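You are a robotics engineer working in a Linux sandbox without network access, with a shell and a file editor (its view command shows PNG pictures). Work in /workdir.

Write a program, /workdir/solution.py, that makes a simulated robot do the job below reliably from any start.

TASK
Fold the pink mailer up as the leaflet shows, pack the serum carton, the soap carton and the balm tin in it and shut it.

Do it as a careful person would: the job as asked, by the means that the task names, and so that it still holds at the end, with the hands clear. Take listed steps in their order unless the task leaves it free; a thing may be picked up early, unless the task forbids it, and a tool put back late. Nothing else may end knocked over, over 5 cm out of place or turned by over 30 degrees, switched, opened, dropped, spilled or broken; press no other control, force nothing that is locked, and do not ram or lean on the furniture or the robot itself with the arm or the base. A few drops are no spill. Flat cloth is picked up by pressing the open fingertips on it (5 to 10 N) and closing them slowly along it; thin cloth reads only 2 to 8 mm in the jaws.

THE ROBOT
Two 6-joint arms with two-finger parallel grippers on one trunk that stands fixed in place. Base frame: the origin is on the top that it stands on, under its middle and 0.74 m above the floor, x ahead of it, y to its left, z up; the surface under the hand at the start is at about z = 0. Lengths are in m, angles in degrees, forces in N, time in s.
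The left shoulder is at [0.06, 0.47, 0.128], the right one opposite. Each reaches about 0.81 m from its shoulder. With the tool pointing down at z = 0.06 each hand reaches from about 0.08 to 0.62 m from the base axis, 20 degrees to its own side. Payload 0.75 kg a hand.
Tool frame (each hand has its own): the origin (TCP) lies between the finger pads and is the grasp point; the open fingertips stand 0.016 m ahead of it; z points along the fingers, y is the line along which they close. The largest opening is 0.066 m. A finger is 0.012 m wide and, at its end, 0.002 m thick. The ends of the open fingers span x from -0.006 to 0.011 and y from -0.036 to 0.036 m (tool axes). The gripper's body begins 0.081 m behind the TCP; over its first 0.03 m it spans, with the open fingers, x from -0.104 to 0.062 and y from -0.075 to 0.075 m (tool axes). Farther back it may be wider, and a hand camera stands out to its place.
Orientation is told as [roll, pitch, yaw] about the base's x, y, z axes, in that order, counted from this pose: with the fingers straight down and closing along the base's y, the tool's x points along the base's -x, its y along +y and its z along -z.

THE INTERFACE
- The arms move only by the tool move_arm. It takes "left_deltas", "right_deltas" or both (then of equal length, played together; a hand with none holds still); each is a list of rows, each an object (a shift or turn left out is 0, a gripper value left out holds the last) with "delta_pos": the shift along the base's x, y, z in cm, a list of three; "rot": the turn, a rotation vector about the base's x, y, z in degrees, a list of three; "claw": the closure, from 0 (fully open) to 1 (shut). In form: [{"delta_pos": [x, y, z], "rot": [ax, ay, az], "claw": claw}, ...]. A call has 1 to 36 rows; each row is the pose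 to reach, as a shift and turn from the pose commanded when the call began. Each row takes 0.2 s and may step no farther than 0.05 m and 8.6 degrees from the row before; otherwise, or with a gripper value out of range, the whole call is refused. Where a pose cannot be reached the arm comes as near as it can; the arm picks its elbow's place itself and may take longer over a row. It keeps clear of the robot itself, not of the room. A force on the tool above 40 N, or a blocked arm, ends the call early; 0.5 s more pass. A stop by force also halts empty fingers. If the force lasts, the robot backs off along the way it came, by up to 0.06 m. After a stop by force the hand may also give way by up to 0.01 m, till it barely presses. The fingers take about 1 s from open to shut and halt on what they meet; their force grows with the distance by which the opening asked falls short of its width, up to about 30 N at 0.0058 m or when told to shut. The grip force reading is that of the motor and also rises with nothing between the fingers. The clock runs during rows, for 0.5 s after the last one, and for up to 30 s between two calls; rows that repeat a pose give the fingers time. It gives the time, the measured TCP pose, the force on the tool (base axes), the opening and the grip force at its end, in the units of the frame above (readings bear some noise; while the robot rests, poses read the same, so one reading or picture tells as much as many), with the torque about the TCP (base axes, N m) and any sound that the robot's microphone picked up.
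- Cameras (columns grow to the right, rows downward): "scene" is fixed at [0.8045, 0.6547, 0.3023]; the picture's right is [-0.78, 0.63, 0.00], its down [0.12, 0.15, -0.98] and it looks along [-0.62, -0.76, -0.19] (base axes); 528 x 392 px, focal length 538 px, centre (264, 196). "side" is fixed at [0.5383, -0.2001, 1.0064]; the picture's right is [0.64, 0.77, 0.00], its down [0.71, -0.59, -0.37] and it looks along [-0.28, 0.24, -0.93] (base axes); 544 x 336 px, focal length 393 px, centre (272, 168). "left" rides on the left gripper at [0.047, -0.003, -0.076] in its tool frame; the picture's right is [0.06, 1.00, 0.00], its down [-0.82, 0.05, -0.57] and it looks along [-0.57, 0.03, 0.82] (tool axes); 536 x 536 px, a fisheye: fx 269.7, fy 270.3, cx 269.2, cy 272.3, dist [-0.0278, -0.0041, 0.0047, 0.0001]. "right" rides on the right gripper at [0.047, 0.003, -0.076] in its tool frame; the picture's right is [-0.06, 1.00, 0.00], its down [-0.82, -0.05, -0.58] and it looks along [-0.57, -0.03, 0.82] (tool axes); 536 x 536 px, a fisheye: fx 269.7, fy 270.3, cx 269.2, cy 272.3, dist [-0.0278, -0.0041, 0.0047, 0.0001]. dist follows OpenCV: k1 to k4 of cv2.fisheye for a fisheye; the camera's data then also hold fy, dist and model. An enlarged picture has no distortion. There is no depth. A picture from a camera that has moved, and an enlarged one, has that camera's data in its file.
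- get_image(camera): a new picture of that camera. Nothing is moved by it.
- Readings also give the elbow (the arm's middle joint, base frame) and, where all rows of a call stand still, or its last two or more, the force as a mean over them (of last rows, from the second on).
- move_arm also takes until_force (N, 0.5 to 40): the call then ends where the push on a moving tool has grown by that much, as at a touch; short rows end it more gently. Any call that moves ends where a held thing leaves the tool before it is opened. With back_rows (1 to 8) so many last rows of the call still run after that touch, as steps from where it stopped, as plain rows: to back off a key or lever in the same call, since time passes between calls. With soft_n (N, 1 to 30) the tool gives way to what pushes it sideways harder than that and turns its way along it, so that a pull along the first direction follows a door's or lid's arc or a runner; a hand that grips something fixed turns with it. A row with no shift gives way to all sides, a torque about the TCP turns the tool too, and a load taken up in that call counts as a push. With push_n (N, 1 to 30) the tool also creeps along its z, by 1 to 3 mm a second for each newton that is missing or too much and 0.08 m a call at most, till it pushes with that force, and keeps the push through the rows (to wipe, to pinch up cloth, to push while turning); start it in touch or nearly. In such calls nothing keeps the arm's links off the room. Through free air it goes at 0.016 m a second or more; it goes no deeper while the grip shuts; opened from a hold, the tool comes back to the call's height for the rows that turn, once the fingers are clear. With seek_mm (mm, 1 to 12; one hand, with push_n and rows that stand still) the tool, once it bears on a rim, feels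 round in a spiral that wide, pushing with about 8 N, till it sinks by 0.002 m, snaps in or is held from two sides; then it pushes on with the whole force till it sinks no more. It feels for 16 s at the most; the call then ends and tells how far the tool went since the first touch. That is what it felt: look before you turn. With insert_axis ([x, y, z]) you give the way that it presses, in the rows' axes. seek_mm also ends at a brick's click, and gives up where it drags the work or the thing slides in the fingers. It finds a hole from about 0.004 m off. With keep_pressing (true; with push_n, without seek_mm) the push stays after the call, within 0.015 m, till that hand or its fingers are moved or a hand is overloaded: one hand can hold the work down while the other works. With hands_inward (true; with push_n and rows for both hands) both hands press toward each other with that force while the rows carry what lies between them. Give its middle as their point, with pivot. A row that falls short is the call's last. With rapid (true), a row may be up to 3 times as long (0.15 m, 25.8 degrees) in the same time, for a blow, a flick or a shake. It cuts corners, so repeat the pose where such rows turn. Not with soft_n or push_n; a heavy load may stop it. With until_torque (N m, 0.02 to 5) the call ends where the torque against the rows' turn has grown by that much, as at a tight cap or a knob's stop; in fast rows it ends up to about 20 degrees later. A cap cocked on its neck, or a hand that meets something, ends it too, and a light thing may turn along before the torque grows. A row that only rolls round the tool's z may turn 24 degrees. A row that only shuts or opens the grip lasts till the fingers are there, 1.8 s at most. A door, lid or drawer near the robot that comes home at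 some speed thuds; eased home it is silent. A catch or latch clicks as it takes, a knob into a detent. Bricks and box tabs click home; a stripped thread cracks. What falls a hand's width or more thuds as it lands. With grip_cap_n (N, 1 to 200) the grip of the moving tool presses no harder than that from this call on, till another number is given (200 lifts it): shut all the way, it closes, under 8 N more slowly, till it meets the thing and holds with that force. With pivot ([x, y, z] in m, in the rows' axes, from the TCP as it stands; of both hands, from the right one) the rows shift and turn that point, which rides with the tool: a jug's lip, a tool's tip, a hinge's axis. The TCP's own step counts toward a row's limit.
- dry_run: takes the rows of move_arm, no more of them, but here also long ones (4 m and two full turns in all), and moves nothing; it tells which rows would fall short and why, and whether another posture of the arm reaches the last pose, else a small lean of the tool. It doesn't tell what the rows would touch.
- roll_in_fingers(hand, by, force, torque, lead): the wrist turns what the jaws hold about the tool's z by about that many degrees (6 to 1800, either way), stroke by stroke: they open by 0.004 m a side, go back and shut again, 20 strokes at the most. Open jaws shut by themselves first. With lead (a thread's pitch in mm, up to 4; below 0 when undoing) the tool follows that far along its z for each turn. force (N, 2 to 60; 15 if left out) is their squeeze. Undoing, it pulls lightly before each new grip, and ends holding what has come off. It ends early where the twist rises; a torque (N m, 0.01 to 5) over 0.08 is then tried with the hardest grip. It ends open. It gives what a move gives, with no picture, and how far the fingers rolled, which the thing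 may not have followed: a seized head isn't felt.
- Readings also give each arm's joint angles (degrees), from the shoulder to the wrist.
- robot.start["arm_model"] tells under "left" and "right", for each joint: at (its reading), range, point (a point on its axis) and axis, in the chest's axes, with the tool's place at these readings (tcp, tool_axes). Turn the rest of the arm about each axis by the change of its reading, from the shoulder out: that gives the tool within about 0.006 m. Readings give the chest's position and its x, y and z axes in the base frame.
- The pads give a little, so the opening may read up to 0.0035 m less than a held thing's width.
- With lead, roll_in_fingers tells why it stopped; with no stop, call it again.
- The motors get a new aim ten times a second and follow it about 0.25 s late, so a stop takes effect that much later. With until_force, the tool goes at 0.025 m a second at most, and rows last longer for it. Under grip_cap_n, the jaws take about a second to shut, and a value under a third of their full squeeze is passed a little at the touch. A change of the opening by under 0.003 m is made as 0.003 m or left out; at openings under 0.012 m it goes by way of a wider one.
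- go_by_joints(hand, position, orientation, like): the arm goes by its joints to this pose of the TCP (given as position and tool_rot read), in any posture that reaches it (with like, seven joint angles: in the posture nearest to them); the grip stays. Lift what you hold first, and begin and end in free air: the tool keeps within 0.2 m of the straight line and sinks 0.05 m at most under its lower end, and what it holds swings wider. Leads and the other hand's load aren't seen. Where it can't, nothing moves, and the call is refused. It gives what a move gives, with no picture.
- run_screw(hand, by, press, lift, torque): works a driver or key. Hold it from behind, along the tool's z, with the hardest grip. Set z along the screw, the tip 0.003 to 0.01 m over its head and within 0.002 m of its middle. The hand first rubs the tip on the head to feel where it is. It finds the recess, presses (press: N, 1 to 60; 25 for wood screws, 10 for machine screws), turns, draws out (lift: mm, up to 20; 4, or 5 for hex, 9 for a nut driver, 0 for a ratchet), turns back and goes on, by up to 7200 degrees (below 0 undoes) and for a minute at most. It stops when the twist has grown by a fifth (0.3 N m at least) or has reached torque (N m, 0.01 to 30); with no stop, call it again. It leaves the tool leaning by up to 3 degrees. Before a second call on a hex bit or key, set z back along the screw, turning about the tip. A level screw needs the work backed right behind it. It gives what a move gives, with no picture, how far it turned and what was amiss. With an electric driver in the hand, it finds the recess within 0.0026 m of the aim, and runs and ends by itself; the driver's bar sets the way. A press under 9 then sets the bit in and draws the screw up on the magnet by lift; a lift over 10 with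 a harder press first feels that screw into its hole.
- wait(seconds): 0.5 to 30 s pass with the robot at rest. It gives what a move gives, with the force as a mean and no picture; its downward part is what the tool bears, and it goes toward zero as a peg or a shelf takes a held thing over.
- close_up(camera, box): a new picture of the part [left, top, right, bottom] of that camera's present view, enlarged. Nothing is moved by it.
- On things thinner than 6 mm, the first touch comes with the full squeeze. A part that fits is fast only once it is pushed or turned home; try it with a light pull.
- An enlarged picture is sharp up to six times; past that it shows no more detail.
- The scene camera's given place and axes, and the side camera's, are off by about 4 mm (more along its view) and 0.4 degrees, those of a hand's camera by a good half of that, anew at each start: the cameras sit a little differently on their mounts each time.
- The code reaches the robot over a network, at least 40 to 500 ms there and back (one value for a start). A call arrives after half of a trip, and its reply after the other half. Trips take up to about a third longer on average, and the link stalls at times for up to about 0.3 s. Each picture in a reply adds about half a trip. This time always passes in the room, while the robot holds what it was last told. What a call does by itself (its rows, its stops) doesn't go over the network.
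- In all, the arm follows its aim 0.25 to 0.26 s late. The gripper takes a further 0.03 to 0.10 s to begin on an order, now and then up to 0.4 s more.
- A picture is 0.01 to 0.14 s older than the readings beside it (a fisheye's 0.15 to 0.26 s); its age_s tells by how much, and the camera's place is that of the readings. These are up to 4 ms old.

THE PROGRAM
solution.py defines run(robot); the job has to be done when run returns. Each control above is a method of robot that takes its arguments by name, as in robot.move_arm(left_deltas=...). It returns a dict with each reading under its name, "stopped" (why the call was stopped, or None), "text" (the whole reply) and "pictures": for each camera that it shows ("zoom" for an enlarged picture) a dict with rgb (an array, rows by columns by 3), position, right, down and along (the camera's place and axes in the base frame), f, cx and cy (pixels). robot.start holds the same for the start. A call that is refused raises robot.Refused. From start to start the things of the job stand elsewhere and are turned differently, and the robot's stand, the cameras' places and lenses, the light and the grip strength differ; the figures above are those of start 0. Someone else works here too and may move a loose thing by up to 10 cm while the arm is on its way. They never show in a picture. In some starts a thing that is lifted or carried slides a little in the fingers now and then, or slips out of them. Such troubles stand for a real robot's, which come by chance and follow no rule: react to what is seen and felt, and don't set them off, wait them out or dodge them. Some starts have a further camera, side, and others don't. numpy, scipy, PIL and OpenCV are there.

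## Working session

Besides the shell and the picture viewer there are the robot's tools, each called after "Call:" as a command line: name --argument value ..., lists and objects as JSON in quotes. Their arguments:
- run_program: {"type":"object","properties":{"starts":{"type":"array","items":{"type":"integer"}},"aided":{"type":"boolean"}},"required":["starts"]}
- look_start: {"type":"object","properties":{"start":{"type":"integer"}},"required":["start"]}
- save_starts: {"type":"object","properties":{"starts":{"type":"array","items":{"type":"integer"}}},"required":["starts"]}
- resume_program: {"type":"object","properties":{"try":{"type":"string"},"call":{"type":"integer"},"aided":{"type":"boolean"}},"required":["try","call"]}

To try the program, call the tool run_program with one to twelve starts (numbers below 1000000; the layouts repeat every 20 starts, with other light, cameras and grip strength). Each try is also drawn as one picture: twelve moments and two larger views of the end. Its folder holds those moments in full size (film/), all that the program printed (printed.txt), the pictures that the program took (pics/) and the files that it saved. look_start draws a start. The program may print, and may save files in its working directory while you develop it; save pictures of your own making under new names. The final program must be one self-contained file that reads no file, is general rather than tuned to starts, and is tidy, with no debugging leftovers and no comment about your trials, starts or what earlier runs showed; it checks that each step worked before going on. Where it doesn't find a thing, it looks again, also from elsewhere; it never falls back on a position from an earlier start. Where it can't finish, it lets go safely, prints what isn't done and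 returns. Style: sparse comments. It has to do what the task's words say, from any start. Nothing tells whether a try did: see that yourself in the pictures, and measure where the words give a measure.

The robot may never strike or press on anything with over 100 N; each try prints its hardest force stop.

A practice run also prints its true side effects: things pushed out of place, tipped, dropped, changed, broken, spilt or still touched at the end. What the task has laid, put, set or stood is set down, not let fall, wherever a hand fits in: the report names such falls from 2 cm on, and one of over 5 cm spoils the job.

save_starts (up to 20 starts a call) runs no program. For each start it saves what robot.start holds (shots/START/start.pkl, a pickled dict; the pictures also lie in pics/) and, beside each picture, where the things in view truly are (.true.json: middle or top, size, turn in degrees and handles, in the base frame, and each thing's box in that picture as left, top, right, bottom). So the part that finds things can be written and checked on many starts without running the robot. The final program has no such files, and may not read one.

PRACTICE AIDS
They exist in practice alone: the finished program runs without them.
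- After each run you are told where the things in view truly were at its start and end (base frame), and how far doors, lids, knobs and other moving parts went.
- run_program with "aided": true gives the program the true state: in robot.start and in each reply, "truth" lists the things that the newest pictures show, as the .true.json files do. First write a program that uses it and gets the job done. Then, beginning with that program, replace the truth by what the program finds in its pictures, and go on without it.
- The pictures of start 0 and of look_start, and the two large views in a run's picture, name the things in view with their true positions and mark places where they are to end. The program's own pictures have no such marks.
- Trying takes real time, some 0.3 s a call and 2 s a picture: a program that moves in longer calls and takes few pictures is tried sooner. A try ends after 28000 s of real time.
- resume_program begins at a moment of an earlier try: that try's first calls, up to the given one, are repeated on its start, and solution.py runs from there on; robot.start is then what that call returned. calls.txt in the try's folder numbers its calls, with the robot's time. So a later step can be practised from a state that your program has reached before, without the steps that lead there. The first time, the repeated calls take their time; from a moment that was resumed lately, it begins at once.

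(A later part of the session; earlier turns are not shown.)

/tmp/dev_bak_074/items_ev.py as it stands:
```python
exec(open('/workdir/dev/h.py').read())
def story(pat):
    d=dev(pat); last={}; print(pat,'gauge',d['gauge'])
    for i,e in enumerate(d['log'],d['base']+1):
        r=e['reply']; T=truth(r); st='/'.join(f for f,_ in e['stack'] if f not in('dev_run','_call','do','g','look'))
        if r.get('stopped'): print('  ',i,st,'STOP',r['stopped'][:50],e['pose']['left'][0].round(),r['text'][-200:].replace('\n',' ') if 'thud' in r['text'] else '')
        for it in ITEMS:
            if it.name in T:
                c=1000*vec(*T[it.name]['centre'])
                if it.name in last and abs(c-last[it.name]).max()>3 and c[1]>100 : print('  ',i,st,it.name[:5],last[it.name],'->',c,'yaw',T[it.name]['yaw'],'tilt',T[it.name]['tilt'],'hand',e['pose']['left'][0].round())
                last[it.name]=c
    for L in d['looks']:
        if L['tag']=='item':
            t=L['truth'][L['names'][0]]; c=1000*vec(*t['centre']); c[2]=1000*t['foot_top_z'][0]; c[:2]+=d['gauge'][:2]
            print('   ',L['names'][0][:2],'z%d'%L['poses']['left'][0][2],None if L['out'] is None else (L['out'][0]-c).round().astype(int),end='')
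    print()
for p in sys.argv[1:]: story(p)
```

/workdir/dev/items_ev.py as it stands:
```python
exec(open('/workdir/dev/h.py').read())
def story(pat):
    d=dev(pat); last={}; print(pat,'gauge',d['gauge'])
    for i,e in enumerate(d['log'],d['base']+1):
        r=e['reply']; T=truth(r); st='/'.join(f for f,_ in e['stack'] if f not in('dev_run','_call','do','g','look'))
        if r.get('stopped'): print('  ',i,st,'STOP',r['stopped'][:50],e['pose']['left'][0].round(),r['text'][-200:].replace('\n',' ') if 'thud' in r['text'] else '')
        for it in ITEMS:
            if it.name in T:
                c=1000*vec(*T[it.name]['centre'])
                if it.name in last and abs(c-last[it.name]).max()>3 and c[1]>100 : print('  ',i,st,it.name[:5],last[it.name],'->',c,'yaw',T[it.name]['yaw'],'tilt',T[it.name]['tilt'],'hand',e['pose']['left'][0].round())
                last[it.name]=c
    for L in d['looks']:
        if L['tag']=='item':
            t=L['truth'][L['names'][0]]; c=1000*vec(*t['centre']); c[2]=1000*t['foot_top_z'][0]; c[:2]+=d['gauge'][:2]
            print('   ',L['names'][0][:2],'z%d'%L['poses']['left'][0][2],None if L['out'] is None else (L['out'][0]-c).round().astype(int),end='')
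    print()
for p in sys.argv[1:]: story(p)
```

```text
truly, at the end (base frame, m): pink mailer middle [0.241, -0.014, 0.002], turned 89.0 degrees; serum carton middle [0.235, -0.068, 0.018], turned -3.0 degrees; soap carton middle [0.22, 0.028, 0.014], turned -1.0 degrees; balm tin middle [0.261, -0.021, 0.014], turned 19.0 degrees; pink mailer left wall top middle [0.239, -0.109, 0.062], turned to 93.6 degrees (shut 90.0, open 0.0); pink mailer right back ear middle [0.212, 0.082, 0.03], turned to 89.5 degrees (shut 90.0, open 0.0); pink mailer right wall top middle [0.244, 0.081, 0.063], turned to 87.7 degrees (shut 90.0, open 0.0); pink mailer left outer wall middle [0.239, -0.113, 0.032], turned to 89.6 degrees (shut 90.0, open 0.0); pink mailer left front ear middle [0.272, -0.11, 0.031], turned to 89.5 degrees (shut 90.0, open 0.0); pink mailer left lid wing middle [0.239, -0.1, 0.038], turned to 92.0 degrees (shut 90.0, open 0.0); pink mailer left inner wall middle [0.239, -0.105, 0.032], turned to 85.7 degrees (shut 90.0, open 0.0); pink mailer right outer wall middle [0.244, 0.084, 0.032], turned to 89.6 degrees (shut 90.0, open 0.0); pink mailer left back ear middle [0.207, -0.108, 0.03], turned to 89.5 degrees (shut 90.0, open 0.0); pink mailer right inner wall middle [0.244, 0.077, 0.033], turned to 91.6 degrees (shut 90.0, open 0.0); pink mailer right lid wing middle [0.243, 0.072, 0.038], turned to 92.1 degrees (shut 90.0, open 0.0); pink mailer right front ear middle [0.277, 0.08, 0.031], turned to 89.5 degrees (shut 90.0, open 0.0)
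truly, parts that move: pink mailer right front ear turns from 90 (shut) to 0 (open) degrees: -0 at the start, -78.3 to 172 on the way, 89.5 at the end; pink mailer right outer wall turns from 90 (shut) to 0 (open) degrees: -0 at the start, -0.1 to 90.4 on the way, 89.6 at the end; pink mailer front wall turns from 90 (shut) to 0 (open) degrees: 0 at the start, 0 to 161.1 on the way, 89.1 at the end; pink mailer right wall top turns from 90 (shut) to 0 (open) degrees: 0 at the start, 0 to 98.1 on the way, 87.7 at the end; pink mailer right inner wall turns from 90 (shut) to 0 (open) degrees: 0 at the start, 0 to 110.3 on the way, 91.6 at the end; pink mailer right back ear turns from 90 (shut) to 0 (open) degrees: 0 at the start, 0 to 172 on the way, 89.5 at the end; pink mailer back wall turns from 90 (shut) to 0 (open) degrees: -0 at the start, -0 to 92.3 on the way, 91.2 at the end; pink mailer left front ear turns from 90 (shut) to 0 (open) degrees: -0 at the start, -78.3 to 172 on the way, 89.5 at the end
calibrated [7, 8] [ 252.5 -117.3  -23.2] 0.67 0.96
DONE shut

start 91: the program ran to its end; ended at 946 s after 504 calls; force stops 0; side effects: none; picture: runs/075_start91/film.png
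truly, at the start (base frame, m): pink mailer middle [0.248, -0.105, 0.002], turned 95.0 degrees; serum carton middle [0.207, 0.242, 0.024], turned 75.0 degrees; pink mailer inside top [0.244, -0.106, 0.003], turned 95.0 degrees; soap carton middle [0.275, 0.225, 0.02], turned 68.0 degrees; balm tin middle [0.343, 0.195, 0.02], turned 72.0 degrees; pink mailer front wall middle [0.337, -0.098, 0.002], turned to 0.0 degrees (shut 90.0, open 0.0); pink mailer right front ear middle [0.325, 0.023, 0.002], turned to -0.0 degrees (shut 90.0, open 0.0); pink mailer right outer wall middle [0.237, 0.023, 0.002], turned to -0.0 degrees (shut 90.0, open 0.0); pink mailer right wall top middle [0.234, 0.057, 0.002], turned to 0.0 degrees (shut 90.0, open 0.0); pink mailer left front ear middle [0.346, -0.219, 0.002], turned to -0.0 degrees (shut 90.0, open 0.0); order board middle [0.276, 0.22, 0.005], turned 72.0 degrees; pink mailer right inner wall middle [0.231, 0.09, 0.002], turned to 0.0 degrees (shut 90.0, open 0.0); pink mailer back wall middle [0.158, -0.113, 0.002], turned to -0.0 degrees (shut 90.0, open 0.0); pink mailer left outer wall middle [0.259, -0.234, 0.002], turned to -0.0 degrees (shut 90.0, open 0.0); pink mailer right back ear middle [0.15, 0.008, 0.002], turned to 0.0 degrees (shut 90.0, open 0.0); pink mailer left wall top middle [0.261, -0.268, 0.002], turned to 0.0 degrees (shut 90.0, open 0.0)
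truly, at the end (base frame, m): pink mailer middle [0.247, -0.011, 0.002], turned 89.0 degrees; serum carton middle [0.24, -0.063, 0.018], turned -2.0 degrees; pink mailer inside top [0.243, -0.011, 0.003], turned 89.0 degrees; soap carton middle [0.227, 0.036, 0.014], turned -1.0 degrees; balm tin middle [0.268, -0.012, 0.014], turned 1.0 degrees; pink mailer left wall top middle [0.246, -0.106, 0.062], turned to 93.7 degrees (shut 90.0, open 0.0); pink mailer right back ear middle [0.217, 0.084, 0.03], turned to 89.5 degrees (shut 90.0, open 0.0); pink mailer right wall top middle [0.249, 0.084, 0.062], turned to 92.8 degrees (shut 90.0, open 0.0); pink mailer left outer wall middle [0.245, -0.11, 0.032], turned to 89.6 degrees (shut 90.0, open 0.0); pink mailer left lid wing middle [0.245, -0.097, 0.038], turned to 93.0 degrees (shut 90.0, open 0.0); pink mailer left front ear middle [0.279, -0.107, 0.031], turned to 89.5 degrees (shut 90.0, open 0.0); pink mailer left inner wall middle [0.246, -0.103, 0.032], turned to 85.6 degrees (shut 90.0, open 0.0); pink mailer right outer wall middle [0.249, 0.087, 0.032], turned to 89.6 degrees (shut 90.0, open 0.0); pink mailer left back ear middle [0.213, -0.106, 0.03], turned to 89.5 degrees (shut 90.0, open 0.0); pink mailer right inner wall middle [0.249, 0.08, 0.032], turned to 86.5 degrees (shut 90.0, open 0.0); pink mailer right lid wing middle [0.248, 0.075, 0.038], turned to 92.8 degrees (shut 90.0, open 0.0)
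truly, parts that move: pink mailer front wall turns from 90 (shut) to 0 (open) degrees: 0 at the start, 0 to 161.2 on the way, 89.1 at the end; pink mailer right front ear turns from 90 (shut) to 0 (open) degrees: -0 at the start, -78.7 to 172 on the way, 89.5 at the end; pink mailer right outer wall turns from 90 (shut) to 0 (open) degrees: -0 at the start, -0.1 to 92.1 on the way, 89.6 at the end; pink mailer right wall top turns from 90 (shut) to 0 (open) degrees: 0 at the start, 0 to 97 on the way, 92.8 at the end; pink mailer left front ear turns from 90 (shut) to 0 (open) degrees: -0 at the start, -78.7 to 172 on the way, 89.5 at the end; pink mailer right inner wall turns from 90 (shut) to 0 (open) degrees: 0 at the start, 0 to 101.2 on the way, 86.5 at the end; pink mailer back wall turns from 90 (shut) to 0 (open) degrees: -0 at the start, -0 to 91.6 on the way, 91.2 at the end; pink mailer left outer wall turns from 90 (shut) to 0 (open) degrees: -0 at the start, -0.1 to 90.4 on the way, 89.6 at the end
calibrated [7, 8] [ 246.7 -105.8    5.2] 0.86 0.98
DONE shut
```

```bash
cd /workdir; python3 dev/story.py 075_start89; python3 dev/items_ev.py 075_start89; cat dev/plan.py
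```

```text
===== 075_start89 gauge [-2.2 -0.2 -0.1]
square                  39  
lift_front              56 81 f0.98 front 27/26 
fold_front              81 90 f0.98 front 96/96 
lift_back_ear_right     90 111 f0.98 baea- 23/24 
fold_back_ear_right    111 119 f0.98 baea- 93/93 
lift_back_ear_left     119 143 f0.97 baea+ 27/27 
fold_back_ear_left     143 151 f0.96 baea+ 93/93 
fold_front_ear_left    151 172 f0.95 front 88/87 frea+ 94/95 
lift_side_left         172 186 f0.96 ou+ -0/? to+ 17/? in+ 12/29 
crease_side_left       186 201 f0.93 ou+ 36/? to+ 54/56 in+ 36/31 
close_side_left        201 219 f0.84 back 92/91 | 239 f0.88 ou+ 90/? to+ 85/81 in+ 95/? 226:CLICK2(roll_side) 226:STOP(close_side/roll_side,in row 7 (left hand): the held thing )
lock_side_left         239 255 f0.99 ou+ 88/? to+ 84/? in+ 95/? 
fold_front_ear_right   255 276 f0.96 front 89/89 frea- 89/87 
lift_side_right        276 288 f0.93 ou- -1/? to- 12/? in- 9/? 
crease_side_right      288 303 f0.92 ou- 37/? to- 51/56 in- 33/24 
close_side_right       303 321 f0.94 ou- 90/? to- 85/77 in- 95/? 
lock_side_right        321 329 f0.95 ou- 90/? to- 85/95 in- 95/? 324:CLICK2(seat_side)
bring_box              329  
pack_balm              338 353 f0.71 
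pack_soap              363 377 f0.84 e[-0.3 -3.1  0.1] 
pack_serum             387 456 f0.70 | 484 f0.70 | 521 f0.66 | 549 f0.72 | 586 f0.69 399:STOP(pack,in row 16 (left hand): the held thing) LETGO 416:STOP(pack,in row 2 (left hand): the force on th) LETGO 431:STOP(pack,in row 2 (left hand): the force on th) LETGO
075_start89 gauge [-2.2 -0.2 -0.1]
   226 close_side/roll_side STOP stopped in row 7 (left hand): the held thing left  [266. -39.   5.] 
   349 pack balm  [339. 224.  20.] -> [341. 222.  99.] yaw 88.0 tilt 0 hand [338. 221.  96.]
   374 pack soap  [267. 233.  20.] -> [267. 233.  99.] yaw 85.0 tilt 0 hand [265. 233.  97.]
   398 pack serum [195. 230.  24.] -> [198. 228. 104.] yaw 92.0 tilt 0 hand [196. 220.  98.]
   399 pack STOP stopped in row 16 (left hand): the held thing left [257. 107. 105.] 
   399 pack serum [198. 228. 104.] -> [276. 106.  15.] yaw 8.0 tilt 90 hand [257. 107. 105.]
   416 pack STOP stopped in row 2 (left hand): the force on the too [267. 101.  64.] 
   431 pack STOP stopped in row 2 (left hand): the force on the too [269.  98.  64.] 
   452 pack serum [275. 108.  15.] -> [277. 106.  93.] yaw 8.0 tilt 90 hand [265. 104.  88.]
   459 let_go/release/put_back serum [251. -70. 108.] -> [278. 107. 104.] yaw 8.0 tilt 90 hand [265. 104.  99.]
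   460 let_go/release/put_back serum [278. 107. 104.] -> [278. 108.  16.] yaw 8.0 tilt 90 hand [267. 105.  11.]
   480 pack serum [278. 108.  15.] -> [279. 108.  94.] yaw 8.0 tilt 90 hand [268. 106.  88.]
   487 let_go/release/put_back serum [244. -78. 109.] -> [279. 107. 105.] yaw 8.0 tilt 90 hand [267. 105.  99.]
   488 let_go/release/put_back serum [279. 107. 105.] -> [278. 109.  15.] yaw 8.0 tilt 90 hand [267. 106.   9.]
   517 pack serum [278. 110.  14.] -> [279. 109.  93.] yaw 8.0 tilt 90 hand [268. 107.  90.]
   524 let_go/release/put_back serum [245. -79. 115.] -> [278. 109. 102.] yaw 8.0 tilt 90 hand [267. 107.  99.]
   525 let_go/release/put_back serum [278. 109. 102.] -> [279. 109.  15.] yaw 8.0 tilt 90 hand [269. 107.  12.]
   544 pack serum [279. 109.  15.] -> [278. 120.  15.] yaw 6.0 tilt 90 hand [267. 118.   7.]
   545 pack serum [278. 120.  15.] -> [281. 118.  96.] yaw 6.0 tilt 90 hand [269. 116.  89.]
   552 let_go/release/put_back serum [244. -78. 111.] -> [280. 117. 105.] yaw 5.0 tilt 90 hand [268. 115.  98.]
   553 let_go/release/put_back serum [280. 117. 105.] -> [280. 117.  17.] yaw 6.0 tilt 90 hand [269. 115.  10.]
   581 pack serum [280. 117.  15.] -> [279. 126.  15.] yaw 4.0 tilt 90 hand [268. 124.  12.]
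   582 pack serum [279. 126.  15.] -> [281. 125.  93.] yaw 5.0 tilt 90 hand [270. 123.  90.]
    ba z149 [0 0 0]    ba z53 [0 0 0]    so z149 [ 0 -1  0]    so z54 [ 0 -1  0]    se z149 [-2  0  0]    se z55 [0 0 0]    se z148 None    se z151 [0 1 2]    se z63 [ 0 -1  2]    se z148 None    se z151 [ 0 -1  2]    se z63 [ 0 -1  2]    se z150 None    se z150 [-1  6  2]    se z47 [0 0 2]    se z150 [0 0 2]    se z46 [ 0 -1  2]    se z149 [ 35 -25   2]    se z46 [0 1 2]    se z46 [-1  8  2]    se z48 [-1 -1  2]    se z48 [ 0 -1  2]    se z149 [-11   0   2]    se z47 [0 1 2]    se z49 [-1  8  2]    se z149 [0 0 2]    se z47 [-1  8  2]    se z47 [0 0 2]    se z46 [-1  8  2]    se z47 [-1  8  2]


# ---------------------------------------------------------------- the job

AHEAD = vec(1, 0, 0)
FOOT = 47.   # the radius of the trunk's foot


def lookout(h, u, z=160): return Pose(vec(u, 165 * SIDE[h], z), inward(h, 18))


class Job(Hands):
    def __init__(self, rig, place):
        super().__init__(rig, place)
        self.holding = None

    def loose(self):
        """A raised back wall that no side wall holds springs back, and the lid's weight then tips the floor up."""
        return ('floor', 'back', 'lid') if self.angles.get('back', 0) > 10 and not self.closed(1) else ()

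    def measure(self, h, *names):
        """Takes the mailer's place and the named angles from this hand's picture and the scene camera's, if they show it."""
        before = Shape(self.place, self.angles)
        centre = vec(*self.place[:2], 85 if self.angles.get('back', 0) > 60 else 40)
        view = self.rig.look(h)
        shape = follow(before, [view, self.rig.zoom(centre, 155)], names)
        if shape.fit < .72:
            views = [view, self.rig.zoom(centre, 280)]
            moved = follow(before, views, names, 112, 32, 8)
            shape = moved if moved.fit > shape.fit + .05 else shape
            if self.loose():
                more = tuple(dict.fromkeys(self.loose() + names))
                swung = follow(before, views, more)
                shape, names = (swung, more) if swung.fit > shape.fit + .1 else (shape, names)
        self.shape = shape  # dev
        if shape.fit > .55:
            self.place = shape.place
            for name in names:
                self.angles.update({part: shape.angles[part] for part in guesses(name)[0]})
        return shape.fit > .55

    def see(self, h, *names):
        """Looks at the mailer from this hand's side; where that fails, from other places."""
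        self.rise(h, 135)
        spot = lookout(h, -25 if any(name[0] == 'back ear' for name in names) else 25)
        if np.linalg.norm(self.aim(h).at - spot.at) > (12 if names else 60):
            self.travel(hold=2, **{h: [spot]})
        if self.measure(h, *names):
            return
        for u, z in ((40, 215), (-10, 190)):
            self.travel(hold=2, **{h: [lookout(h, u, z)]})
            if self.measure(h, *names):
                return
        raise Stuck('the mailer cannot be made out')

    def make_room(self, h):
        self.rise(h, 135)
        self.rig.travel(**{h: [Pose(vec(300, 220 * SIDE[h] - 80, 190), inward(h, 10))]})

    def bend(self, crease):
        """How far a crease stands bent; for a side wall, its three together."""
        return sum(self.angles.get(name, 0) for name in (side_wall(crease[1], 0, 0, 0) if crease[0] == 'outer' else [crease]))

    def closed(self, s): return self.angles.get(('outer', s), 0) > 80

    def square(self, slack=(7, 7, 2.5)):
        """Slides the mailer to where both hands reach all of it and the trunk's foot is not over it."""
        for _ in range(3):
            (p, R), flat = placed(self.place), self.bend(('outer', 1)) < 12
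            free = np.linalg.norm(p + RIM @ R.T, axis=1).min() > FOOT or self.angles.get('back', 0) > 10
            if free and (abs(self.place - FOLD_PLACE) * [1, 1, flat] < slack).all():
                return
            self.release()
            for h in HANDS:
                self.rise(h, 135)
            if flat:
                for h in HANDS:
                    self.pin(h, Pose(vec(30, 132 * SIDE[h], 0), inward(h, 14), 0), 6, 90)
                self.drag(HANDS, FOLD_PLACE)
                self.rise('left', 135)
            else:
                self.pin('right', Pose(vec(-10, -39, 0), inward('right', 10, 180), 0), 6, 135)
                self.drag(['right'], np.r_[FOLD_PLACE[:2], self.place[2]])
            self.see('right')

    def hold(self, h, u, v, axes):
        if self.holding != (h, u, v):
            near = self.aim(h).at[2] < 30
            self.rise(h, 22)
            self.pin(h, Pose(vec(u, v, 0), axes, 0), 24, 18 if near else 130)
            self.holding = h, u, v
            self.see(other(h))
            if np.linalg.norm(self.pose(h).at[:2] - [u, v]) > 14:
                raise Stuck('the mailer has moved under the fingers')

    def hold_behind_front(self): self.hold('left', -18, -22, ori(-35, 38, 90))

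    def lift_front(self):
        """The first, small lift leaves a gap under the edge, so that the finger gets under it for the second."""
        self.hold_behind_front()
        self.lift('right', vec(59, -28, 0), AHEAD, 61.3, 11, 34, 58)
        self.angles['front'] = 25
        self.see('right', 'front')

    def fold_front(self):
        self.hold_behind_front()
        self.fold('right', vec(59, -22, 0), AHEAD, 61.3, ori(150, 45, 90), 0, 166, 9, 10)
        self.angles.update({'front': 96, ('front ear', 1): -45, ('front ear', -1): -45})
        self.see('right', 'front')

    def hold_beside(self, h, u):
        self.hold(other(h), u, *((45, ori(-65, 35, 90)) if h == 'right' else (-39, inward('right', 10, 180))))

    def lift_back_ear(self, h):
        self.hold_beside(h, -84)
        self.lift(h, vec(-84, 94.5 * SIDE[h], 0), vec(0, SIDE[h], 0), 55.8, 7, 62)
        self.angles['back ear', SIDE[h]] = 25
        self.see(h, ('back ear', SIDE[h]))

    def fold_back_ear(self, h):
        self.hold_beside(h, -84)
        self.fold(h, vec(-84, 94.5 * SIDE[h], 0), vec(0, SIDE[h], 0), 55.8, inward(h, 32), 46, 173, 2)
        self.angles['back ear', SIDE[h]] = 92
        self.see(h, ('back ear', SIDE[h]))

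    def fold_front_ear(self, h):
        self.hold_for_side(h)
        self.sweep_front_ear(h)
        self.crease_front_ear(h)
        self.angles.update({('front ear', SIDE[h]): 94, 'front': 88})
        self.see(h, 'front', ('front ear', SIDE[h]))

    def hold_for_side(self, h):
        if h == 'left':
            self.hold_beside(h, -24)
        else:
            self.hold_box()

    def hold_box(self):
        if self.holding != 'wall':
            self.take_side('left')
            self.holding = 'wall'
            self.gripping('left', 5, 14, 'the side wall')
            self.see('right')

    def lift_side(self, h):
        s = SIDE[h]
        self.hold_for_side(h)
        self.lift(h, vec(0, 162.5 * s, 0), vec(0, s, 0), 62.7, 9, 70)
        self.angles.update(side_wall(s, 0, 0, 23))
        self.see(h, ('outer', s))

    def crease_side(self, h):
        s = SIDE[h]
        self.hold_for_side(h)
        self.raise_side(h)
        self.crease_top(h)
        self.angles.update(side_wall(s, 41, 54, 26))
        self.see(h, ('outer', s))

    def hold_back_wall(self):
        if self.holding != 'back ear':
            self.holding = None
            self.see('right', *self.loose())
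            self.raise_back_wall(self.angles.get('back', 0))
            self.holding = 'back ear'
            self.angles.update(back=90, floor=0)
        self.gripping('right', .6, 6, 'the back ear')
        self.see('left', 'back')
        if self.angles['back'] < 70:
            raise Stuck('the back wall does not stand')
        self.angles['back'] = 90

    def release(self):
        if self.holding == 'back ear':
            self.leave_back_ear()
            if not self.closed(1):
                self.angles['back'] = .55 * self.angles['back'] - 5
        elif self.holding == 'wall':
            self.let_side_go('left')
        elif self.holding in (('tuck', 'left'), ('tuck', 'right')):
            self.leave_tuck(self.holding[1], self.angles.get('tuck', 0))
        elif self.holding == 'item' and self.rig.width('left') > 15:
            self.put_back()
        self.holding, self.rig.carrying = None, False

    def close_side(self, h):
        s = SIDE[h]
        self.hold_back_wall() if h == 'left' else self.hold_box()
        self.rig.heard = 0
        self.roll_side(h)
        self.leave_side(h)
        self.angles.update(side_wall(s, 90, 85, 95))
        self.see(h, ('outer', s))

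    def lock_side(self, h):
        """Each of the wall's two tabs clicks as it goes home; if they do not, the wall is rolled over again."""
        s = SIDE[h]
        for _ in range(3):
            if self.closed(s):
                if h == 'left':
                    self.make_room('left')
                    self.release()
                    self.see('right')
                self.seat_side(s)
                self.see('right', ('outer', s))
                if self.closed(s) and self.rig.heard >= 2:
                    return
            self.close_side(h)
        raise Stuck('the tabs do not go home')

    def bring_box(self):
        self.hold_box()
        self.make_room('right')
        self.drag(['left'], PACK_PLACE)
        self.release()
        self.see('left')
        if (abs(self.place - PACK_PLACE) > [16, 16, 9]).any():
            raise Stuck('the box is not where it is to be packed')

    def gripping(self, h, least, most, what):
        if not least < self.rig.width(h) < most:
            raise Stuck('%s is not between the fingers' % what)

    def spot(self, item): return Finder(item, self.rig.look('left')).search()

    def find(self, item):
        for x, y, yaw in ((265, 215, 80), (330, 130, 40), (300, 320, 70), (275, 10, 0), (360, 40, 20), (230, 250, 90)):
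            self.rise('left', 135)
            self.rig.travel(hold=2, left=[Pose(vec(x, y, 150), Rz(yaw) @ ori(180, 8, 180))])
            found = self.spot(item)
            if found:
                return found
        raise Stuck('the %s is nowhere to be seen' % item.name)

    def stowed(self, item, found):
        at, axes = self.local(Pose(*found))[:2]
        return np.linalg.norm(at[:2] - item.spot) < 18 and (item.round or abs(axes[1, 0]) < sin(20))

    def rate_in_box(self, item):
        p, R = placed(self.place)
        return Finder(item, self.rig.look('left')).climb(p + R @ [*item.spot, CARD], R, (1, 1, 0, 0, 0, 1))[0]

    def reach_for(self, item, found):
        """Brings the open fingers over the item till it is seen to lie right under them; gives the pose to grip it at."""
        def grip_at(p, R):
            yaw = np.interp(p[1], [110, 170], [0, 70]) if item.round else (atan(R[1, 0], R[0, 0]) + 62) % 180 - 62
            return item.grip.within(p, Rz(min(yaw, 104)))
        take = grip_at(*found)
        for _ in range(5):
            far = np.linalg.norm((self.rig.arms['left'].aim.at - take.at)[:2]) > 15
            if far:
                self.rise('left', 100)
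            self.rig.travel(left=[take.moved(95 * UP)] * int(far) + [take.moved(38 * UP)])
            self.rig.settle('left', tries=1)
            before, take = take, grip_at(*self.spot(item) or self.find(item))
            if np.linalg.norm(take.at - before.at) < 7 and self.rig.arms['left'].aim.at[2] < 70:
                return take
        raise Stuck('the %s does not stay put' % item.name)

    def slide_of(self, item):
        """How far the held item has slid along its length and its height."""
        hand, grip = self.rig.pose('left'), item.grip
        R = hand.axes @ grip.axes.T
        p = hand.at - R @ grip.at
        rating, now, _ = Finder(item, self.rig.look('left')).climb(p, R, (1, 0, 1, 0, 1, 0))
        slide = R.T @ (now - p) * (rating > .5)
        return np.clip(slide - np.clip(slide, -2, 2), -14, 14)

    def put_back(self):
        rig, held = self.rig, self.taken.but(width=0)
        if np.linalg.norm((rig.pose('left').at - held.at)[:2]) > 15:
            self.rise('left', 100)
            rig.travel(left=[held.moved(90 * UP)])
        rig.go(step=10, left=[held])
        rig.go(hold=3, left=[self.taken])
        self.rise('left', 100)

    def pack(self, item):
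        rig, wide, found = self.rig, item.size[1], self.find(item)
        if self.stowed(item, found):
            return
        take = self.taken = self.reach_for(item, found)
        rig.go(step=10, left=[take.moved((item.size[2] - 3) * UP)])
        rig.settle('left')
        rig.go(step=10, left=[take])
        rig.go(hold=5, left=[take.but(width=0)])
        self.holding, rig.carrying = 'item', True
        self.gripping('left', wide - 5, wide + 3, 'the ' + item.name)
        held = item.grip.but(width=0)
        put = held.within(vec(*item.spot, CARD + wide / 2 * abs(sin(item.tilt))), Rx(item.tilt))
        rig.go(step=15, left=[take.moved(80 * UP).but(width=0)])
        gate = [held.moved(vec(35, 170, 95))] * int(self.aim('left').at[1] > 140)
        self.travel(left=gate + [put.moved(vec(10, 10, 85))])
        if not self.measure('left'):
            raise Stuck('the box cannot be made out')
        put = put.moved(-self.slide_of(item))
        self.gripping('left', wide - 5, wide + 3, 'the ' + item.name)
        self.go(step=15, left=[put.moved(70 * UP), put.moved(30 * UP)])
        rig.settle('left')
        self.go(step=6, left=[put.moved(-UP)])
        self.holding, rig.carrying = None, False
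        self.go(hold=3, left=[put.but(width=wide + 5)])
        self.go(step=15, hold=1, left=[put.moved(by).but(width=wide + 5) for by in (60 * UP, vec(15, 15, 95))])
        if self.rate_in_box(item) < .4:
            raise Stuck('the %s is not in the box' % item.name)
        self.see('left')

    def hold_tuck(self, h):
        if self.holding != ('tuck', h):
            self.take_tuck(h, self.angles.get('tuck', 0))
            self.holding = 'tuck', h
            self.gripping(h, .6, 6, 'the tuck flap')
            self.go(**{h: [self.aim(h).but(push=-8 * UP)]})

    def fold_tuck(self):
        self.hold_tuck('left')
        self.crease_tuck('left')
        self.angles['tuck'] = 55
        self.see('right', 'tuck')

    def fold_wing(self, h):
        self.hold_tuck(other(h))
        if h == 'left':
            self.see(h)
        self.pinch_wing(h)
        self.leave_wing(h)
        self.angles['wing', SIDE[h]] = 96
        self.see(h, ('wing', SIDE[h]))
        self.release()
        self.see(other(h))

    def shut(self):
        self.shut_lid()
        self.angles['lid'] = 90
        self.see('right', 'lid')

    def stages(self):
        """In the leaflet's order: the action, its argument, and the crease that has to stand at so many degrees after it."""
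        yield self.square, None, None, 0
        yield self.lift_front, None, 'front', 13
        yield self.fold_front, None, 'front', 84
        for h in ('right', 'left'):
            yield self.lift_back_ear, h, ('back ear', SIDE[h]), 14
            yield self.fold_back_ear, h, ('back ear', SIDE[h]), 82
        for h in HANDS:
            yield self.fold_front_ear, h, ('front ear', SIDE[h]), 80
            yield self.lift_side, h, ('outer', SIDE[h]), 14
            yield self.crease_side, h, ('outer', SIDE[h]), 92
            yield self.close_side, h, ('outer', SIDE[h]), 250
            yield self.lock_side, h, None, 0
        yield self.bring_box, None, None, 0
        for item in ITEMS:
            yield self.pack, item, None, 0
        yield self.fold_tuck, None, 'tuck', 28
        for h in ('right', 'left'):
            yield self.fold_wing, h, ('wing', SIDE[h]), 84
        yield self.shut, None, 'lid', 82

    def let_go(self):
        """Opens both hands and draws them back the way their fingers point."""
        self.release()
        for h in HANDS:
            self.rig.limit_grip(h)
            now = self.pose(h)
            if now.at[2] < 150:
                now = now.but(width=min(now.width + 16, OPEN))
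                back = now.moved(-70 * now.axes[:, 2])
                self.go(hold=3, **{h: [now]})
                self.go(step=15, **{h: [back, back.moved(max(140 - back.at[2], 0) * UP)]})

    def do(self, action, argument, crease, least):
        """Tries a step till it is seen to have worked."""
        why = None
        for self.effort in (1, 1.1, .9, 1.2, 1, 1.3, .85, 1.1):
            try:
                if why:
                    print('Starting a step anew, as', why)
                    self.let_go()
                    self.see('right', *[crease] * bool(crease))
                    if crease and self.bend(crease) >= least:
                        return
                why = None
                if not self.closed(1):
                    self.square((18, 18, 7))
                action(*[argument] * bool(argument))
                if not crease or self.bend(crease) >= least:
                    return
            except Stuck as trouble:
                why = str(trouble)
        raise Stuck(why or 'the card did not keep its fold')


def run(robot):
    rig, job, todo = Rig(robot), None, ['folding, packing and shutting the mailer']
    try:
        job = Job(rig, calibrate(rig))
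        job.see('right')
        stages = list(job.stages())
        todo = [' '.join(filter(None, (action.__name__.replace('_', ' '), getattr(what, 'name', what)))) for action, what, *_ in stages]
        for stage in stages:
            job.do(*stage)
            todo.pop(0)
        print('The mailer is folded, packed and shut.')
    except Stuck as trouble:
        print('Stopped, as %s. Not done: %s.' % (trouble, ', '.join(todo)))
        if job:
            with contextlib.suppress(Stuck):
                job.let_go()
```

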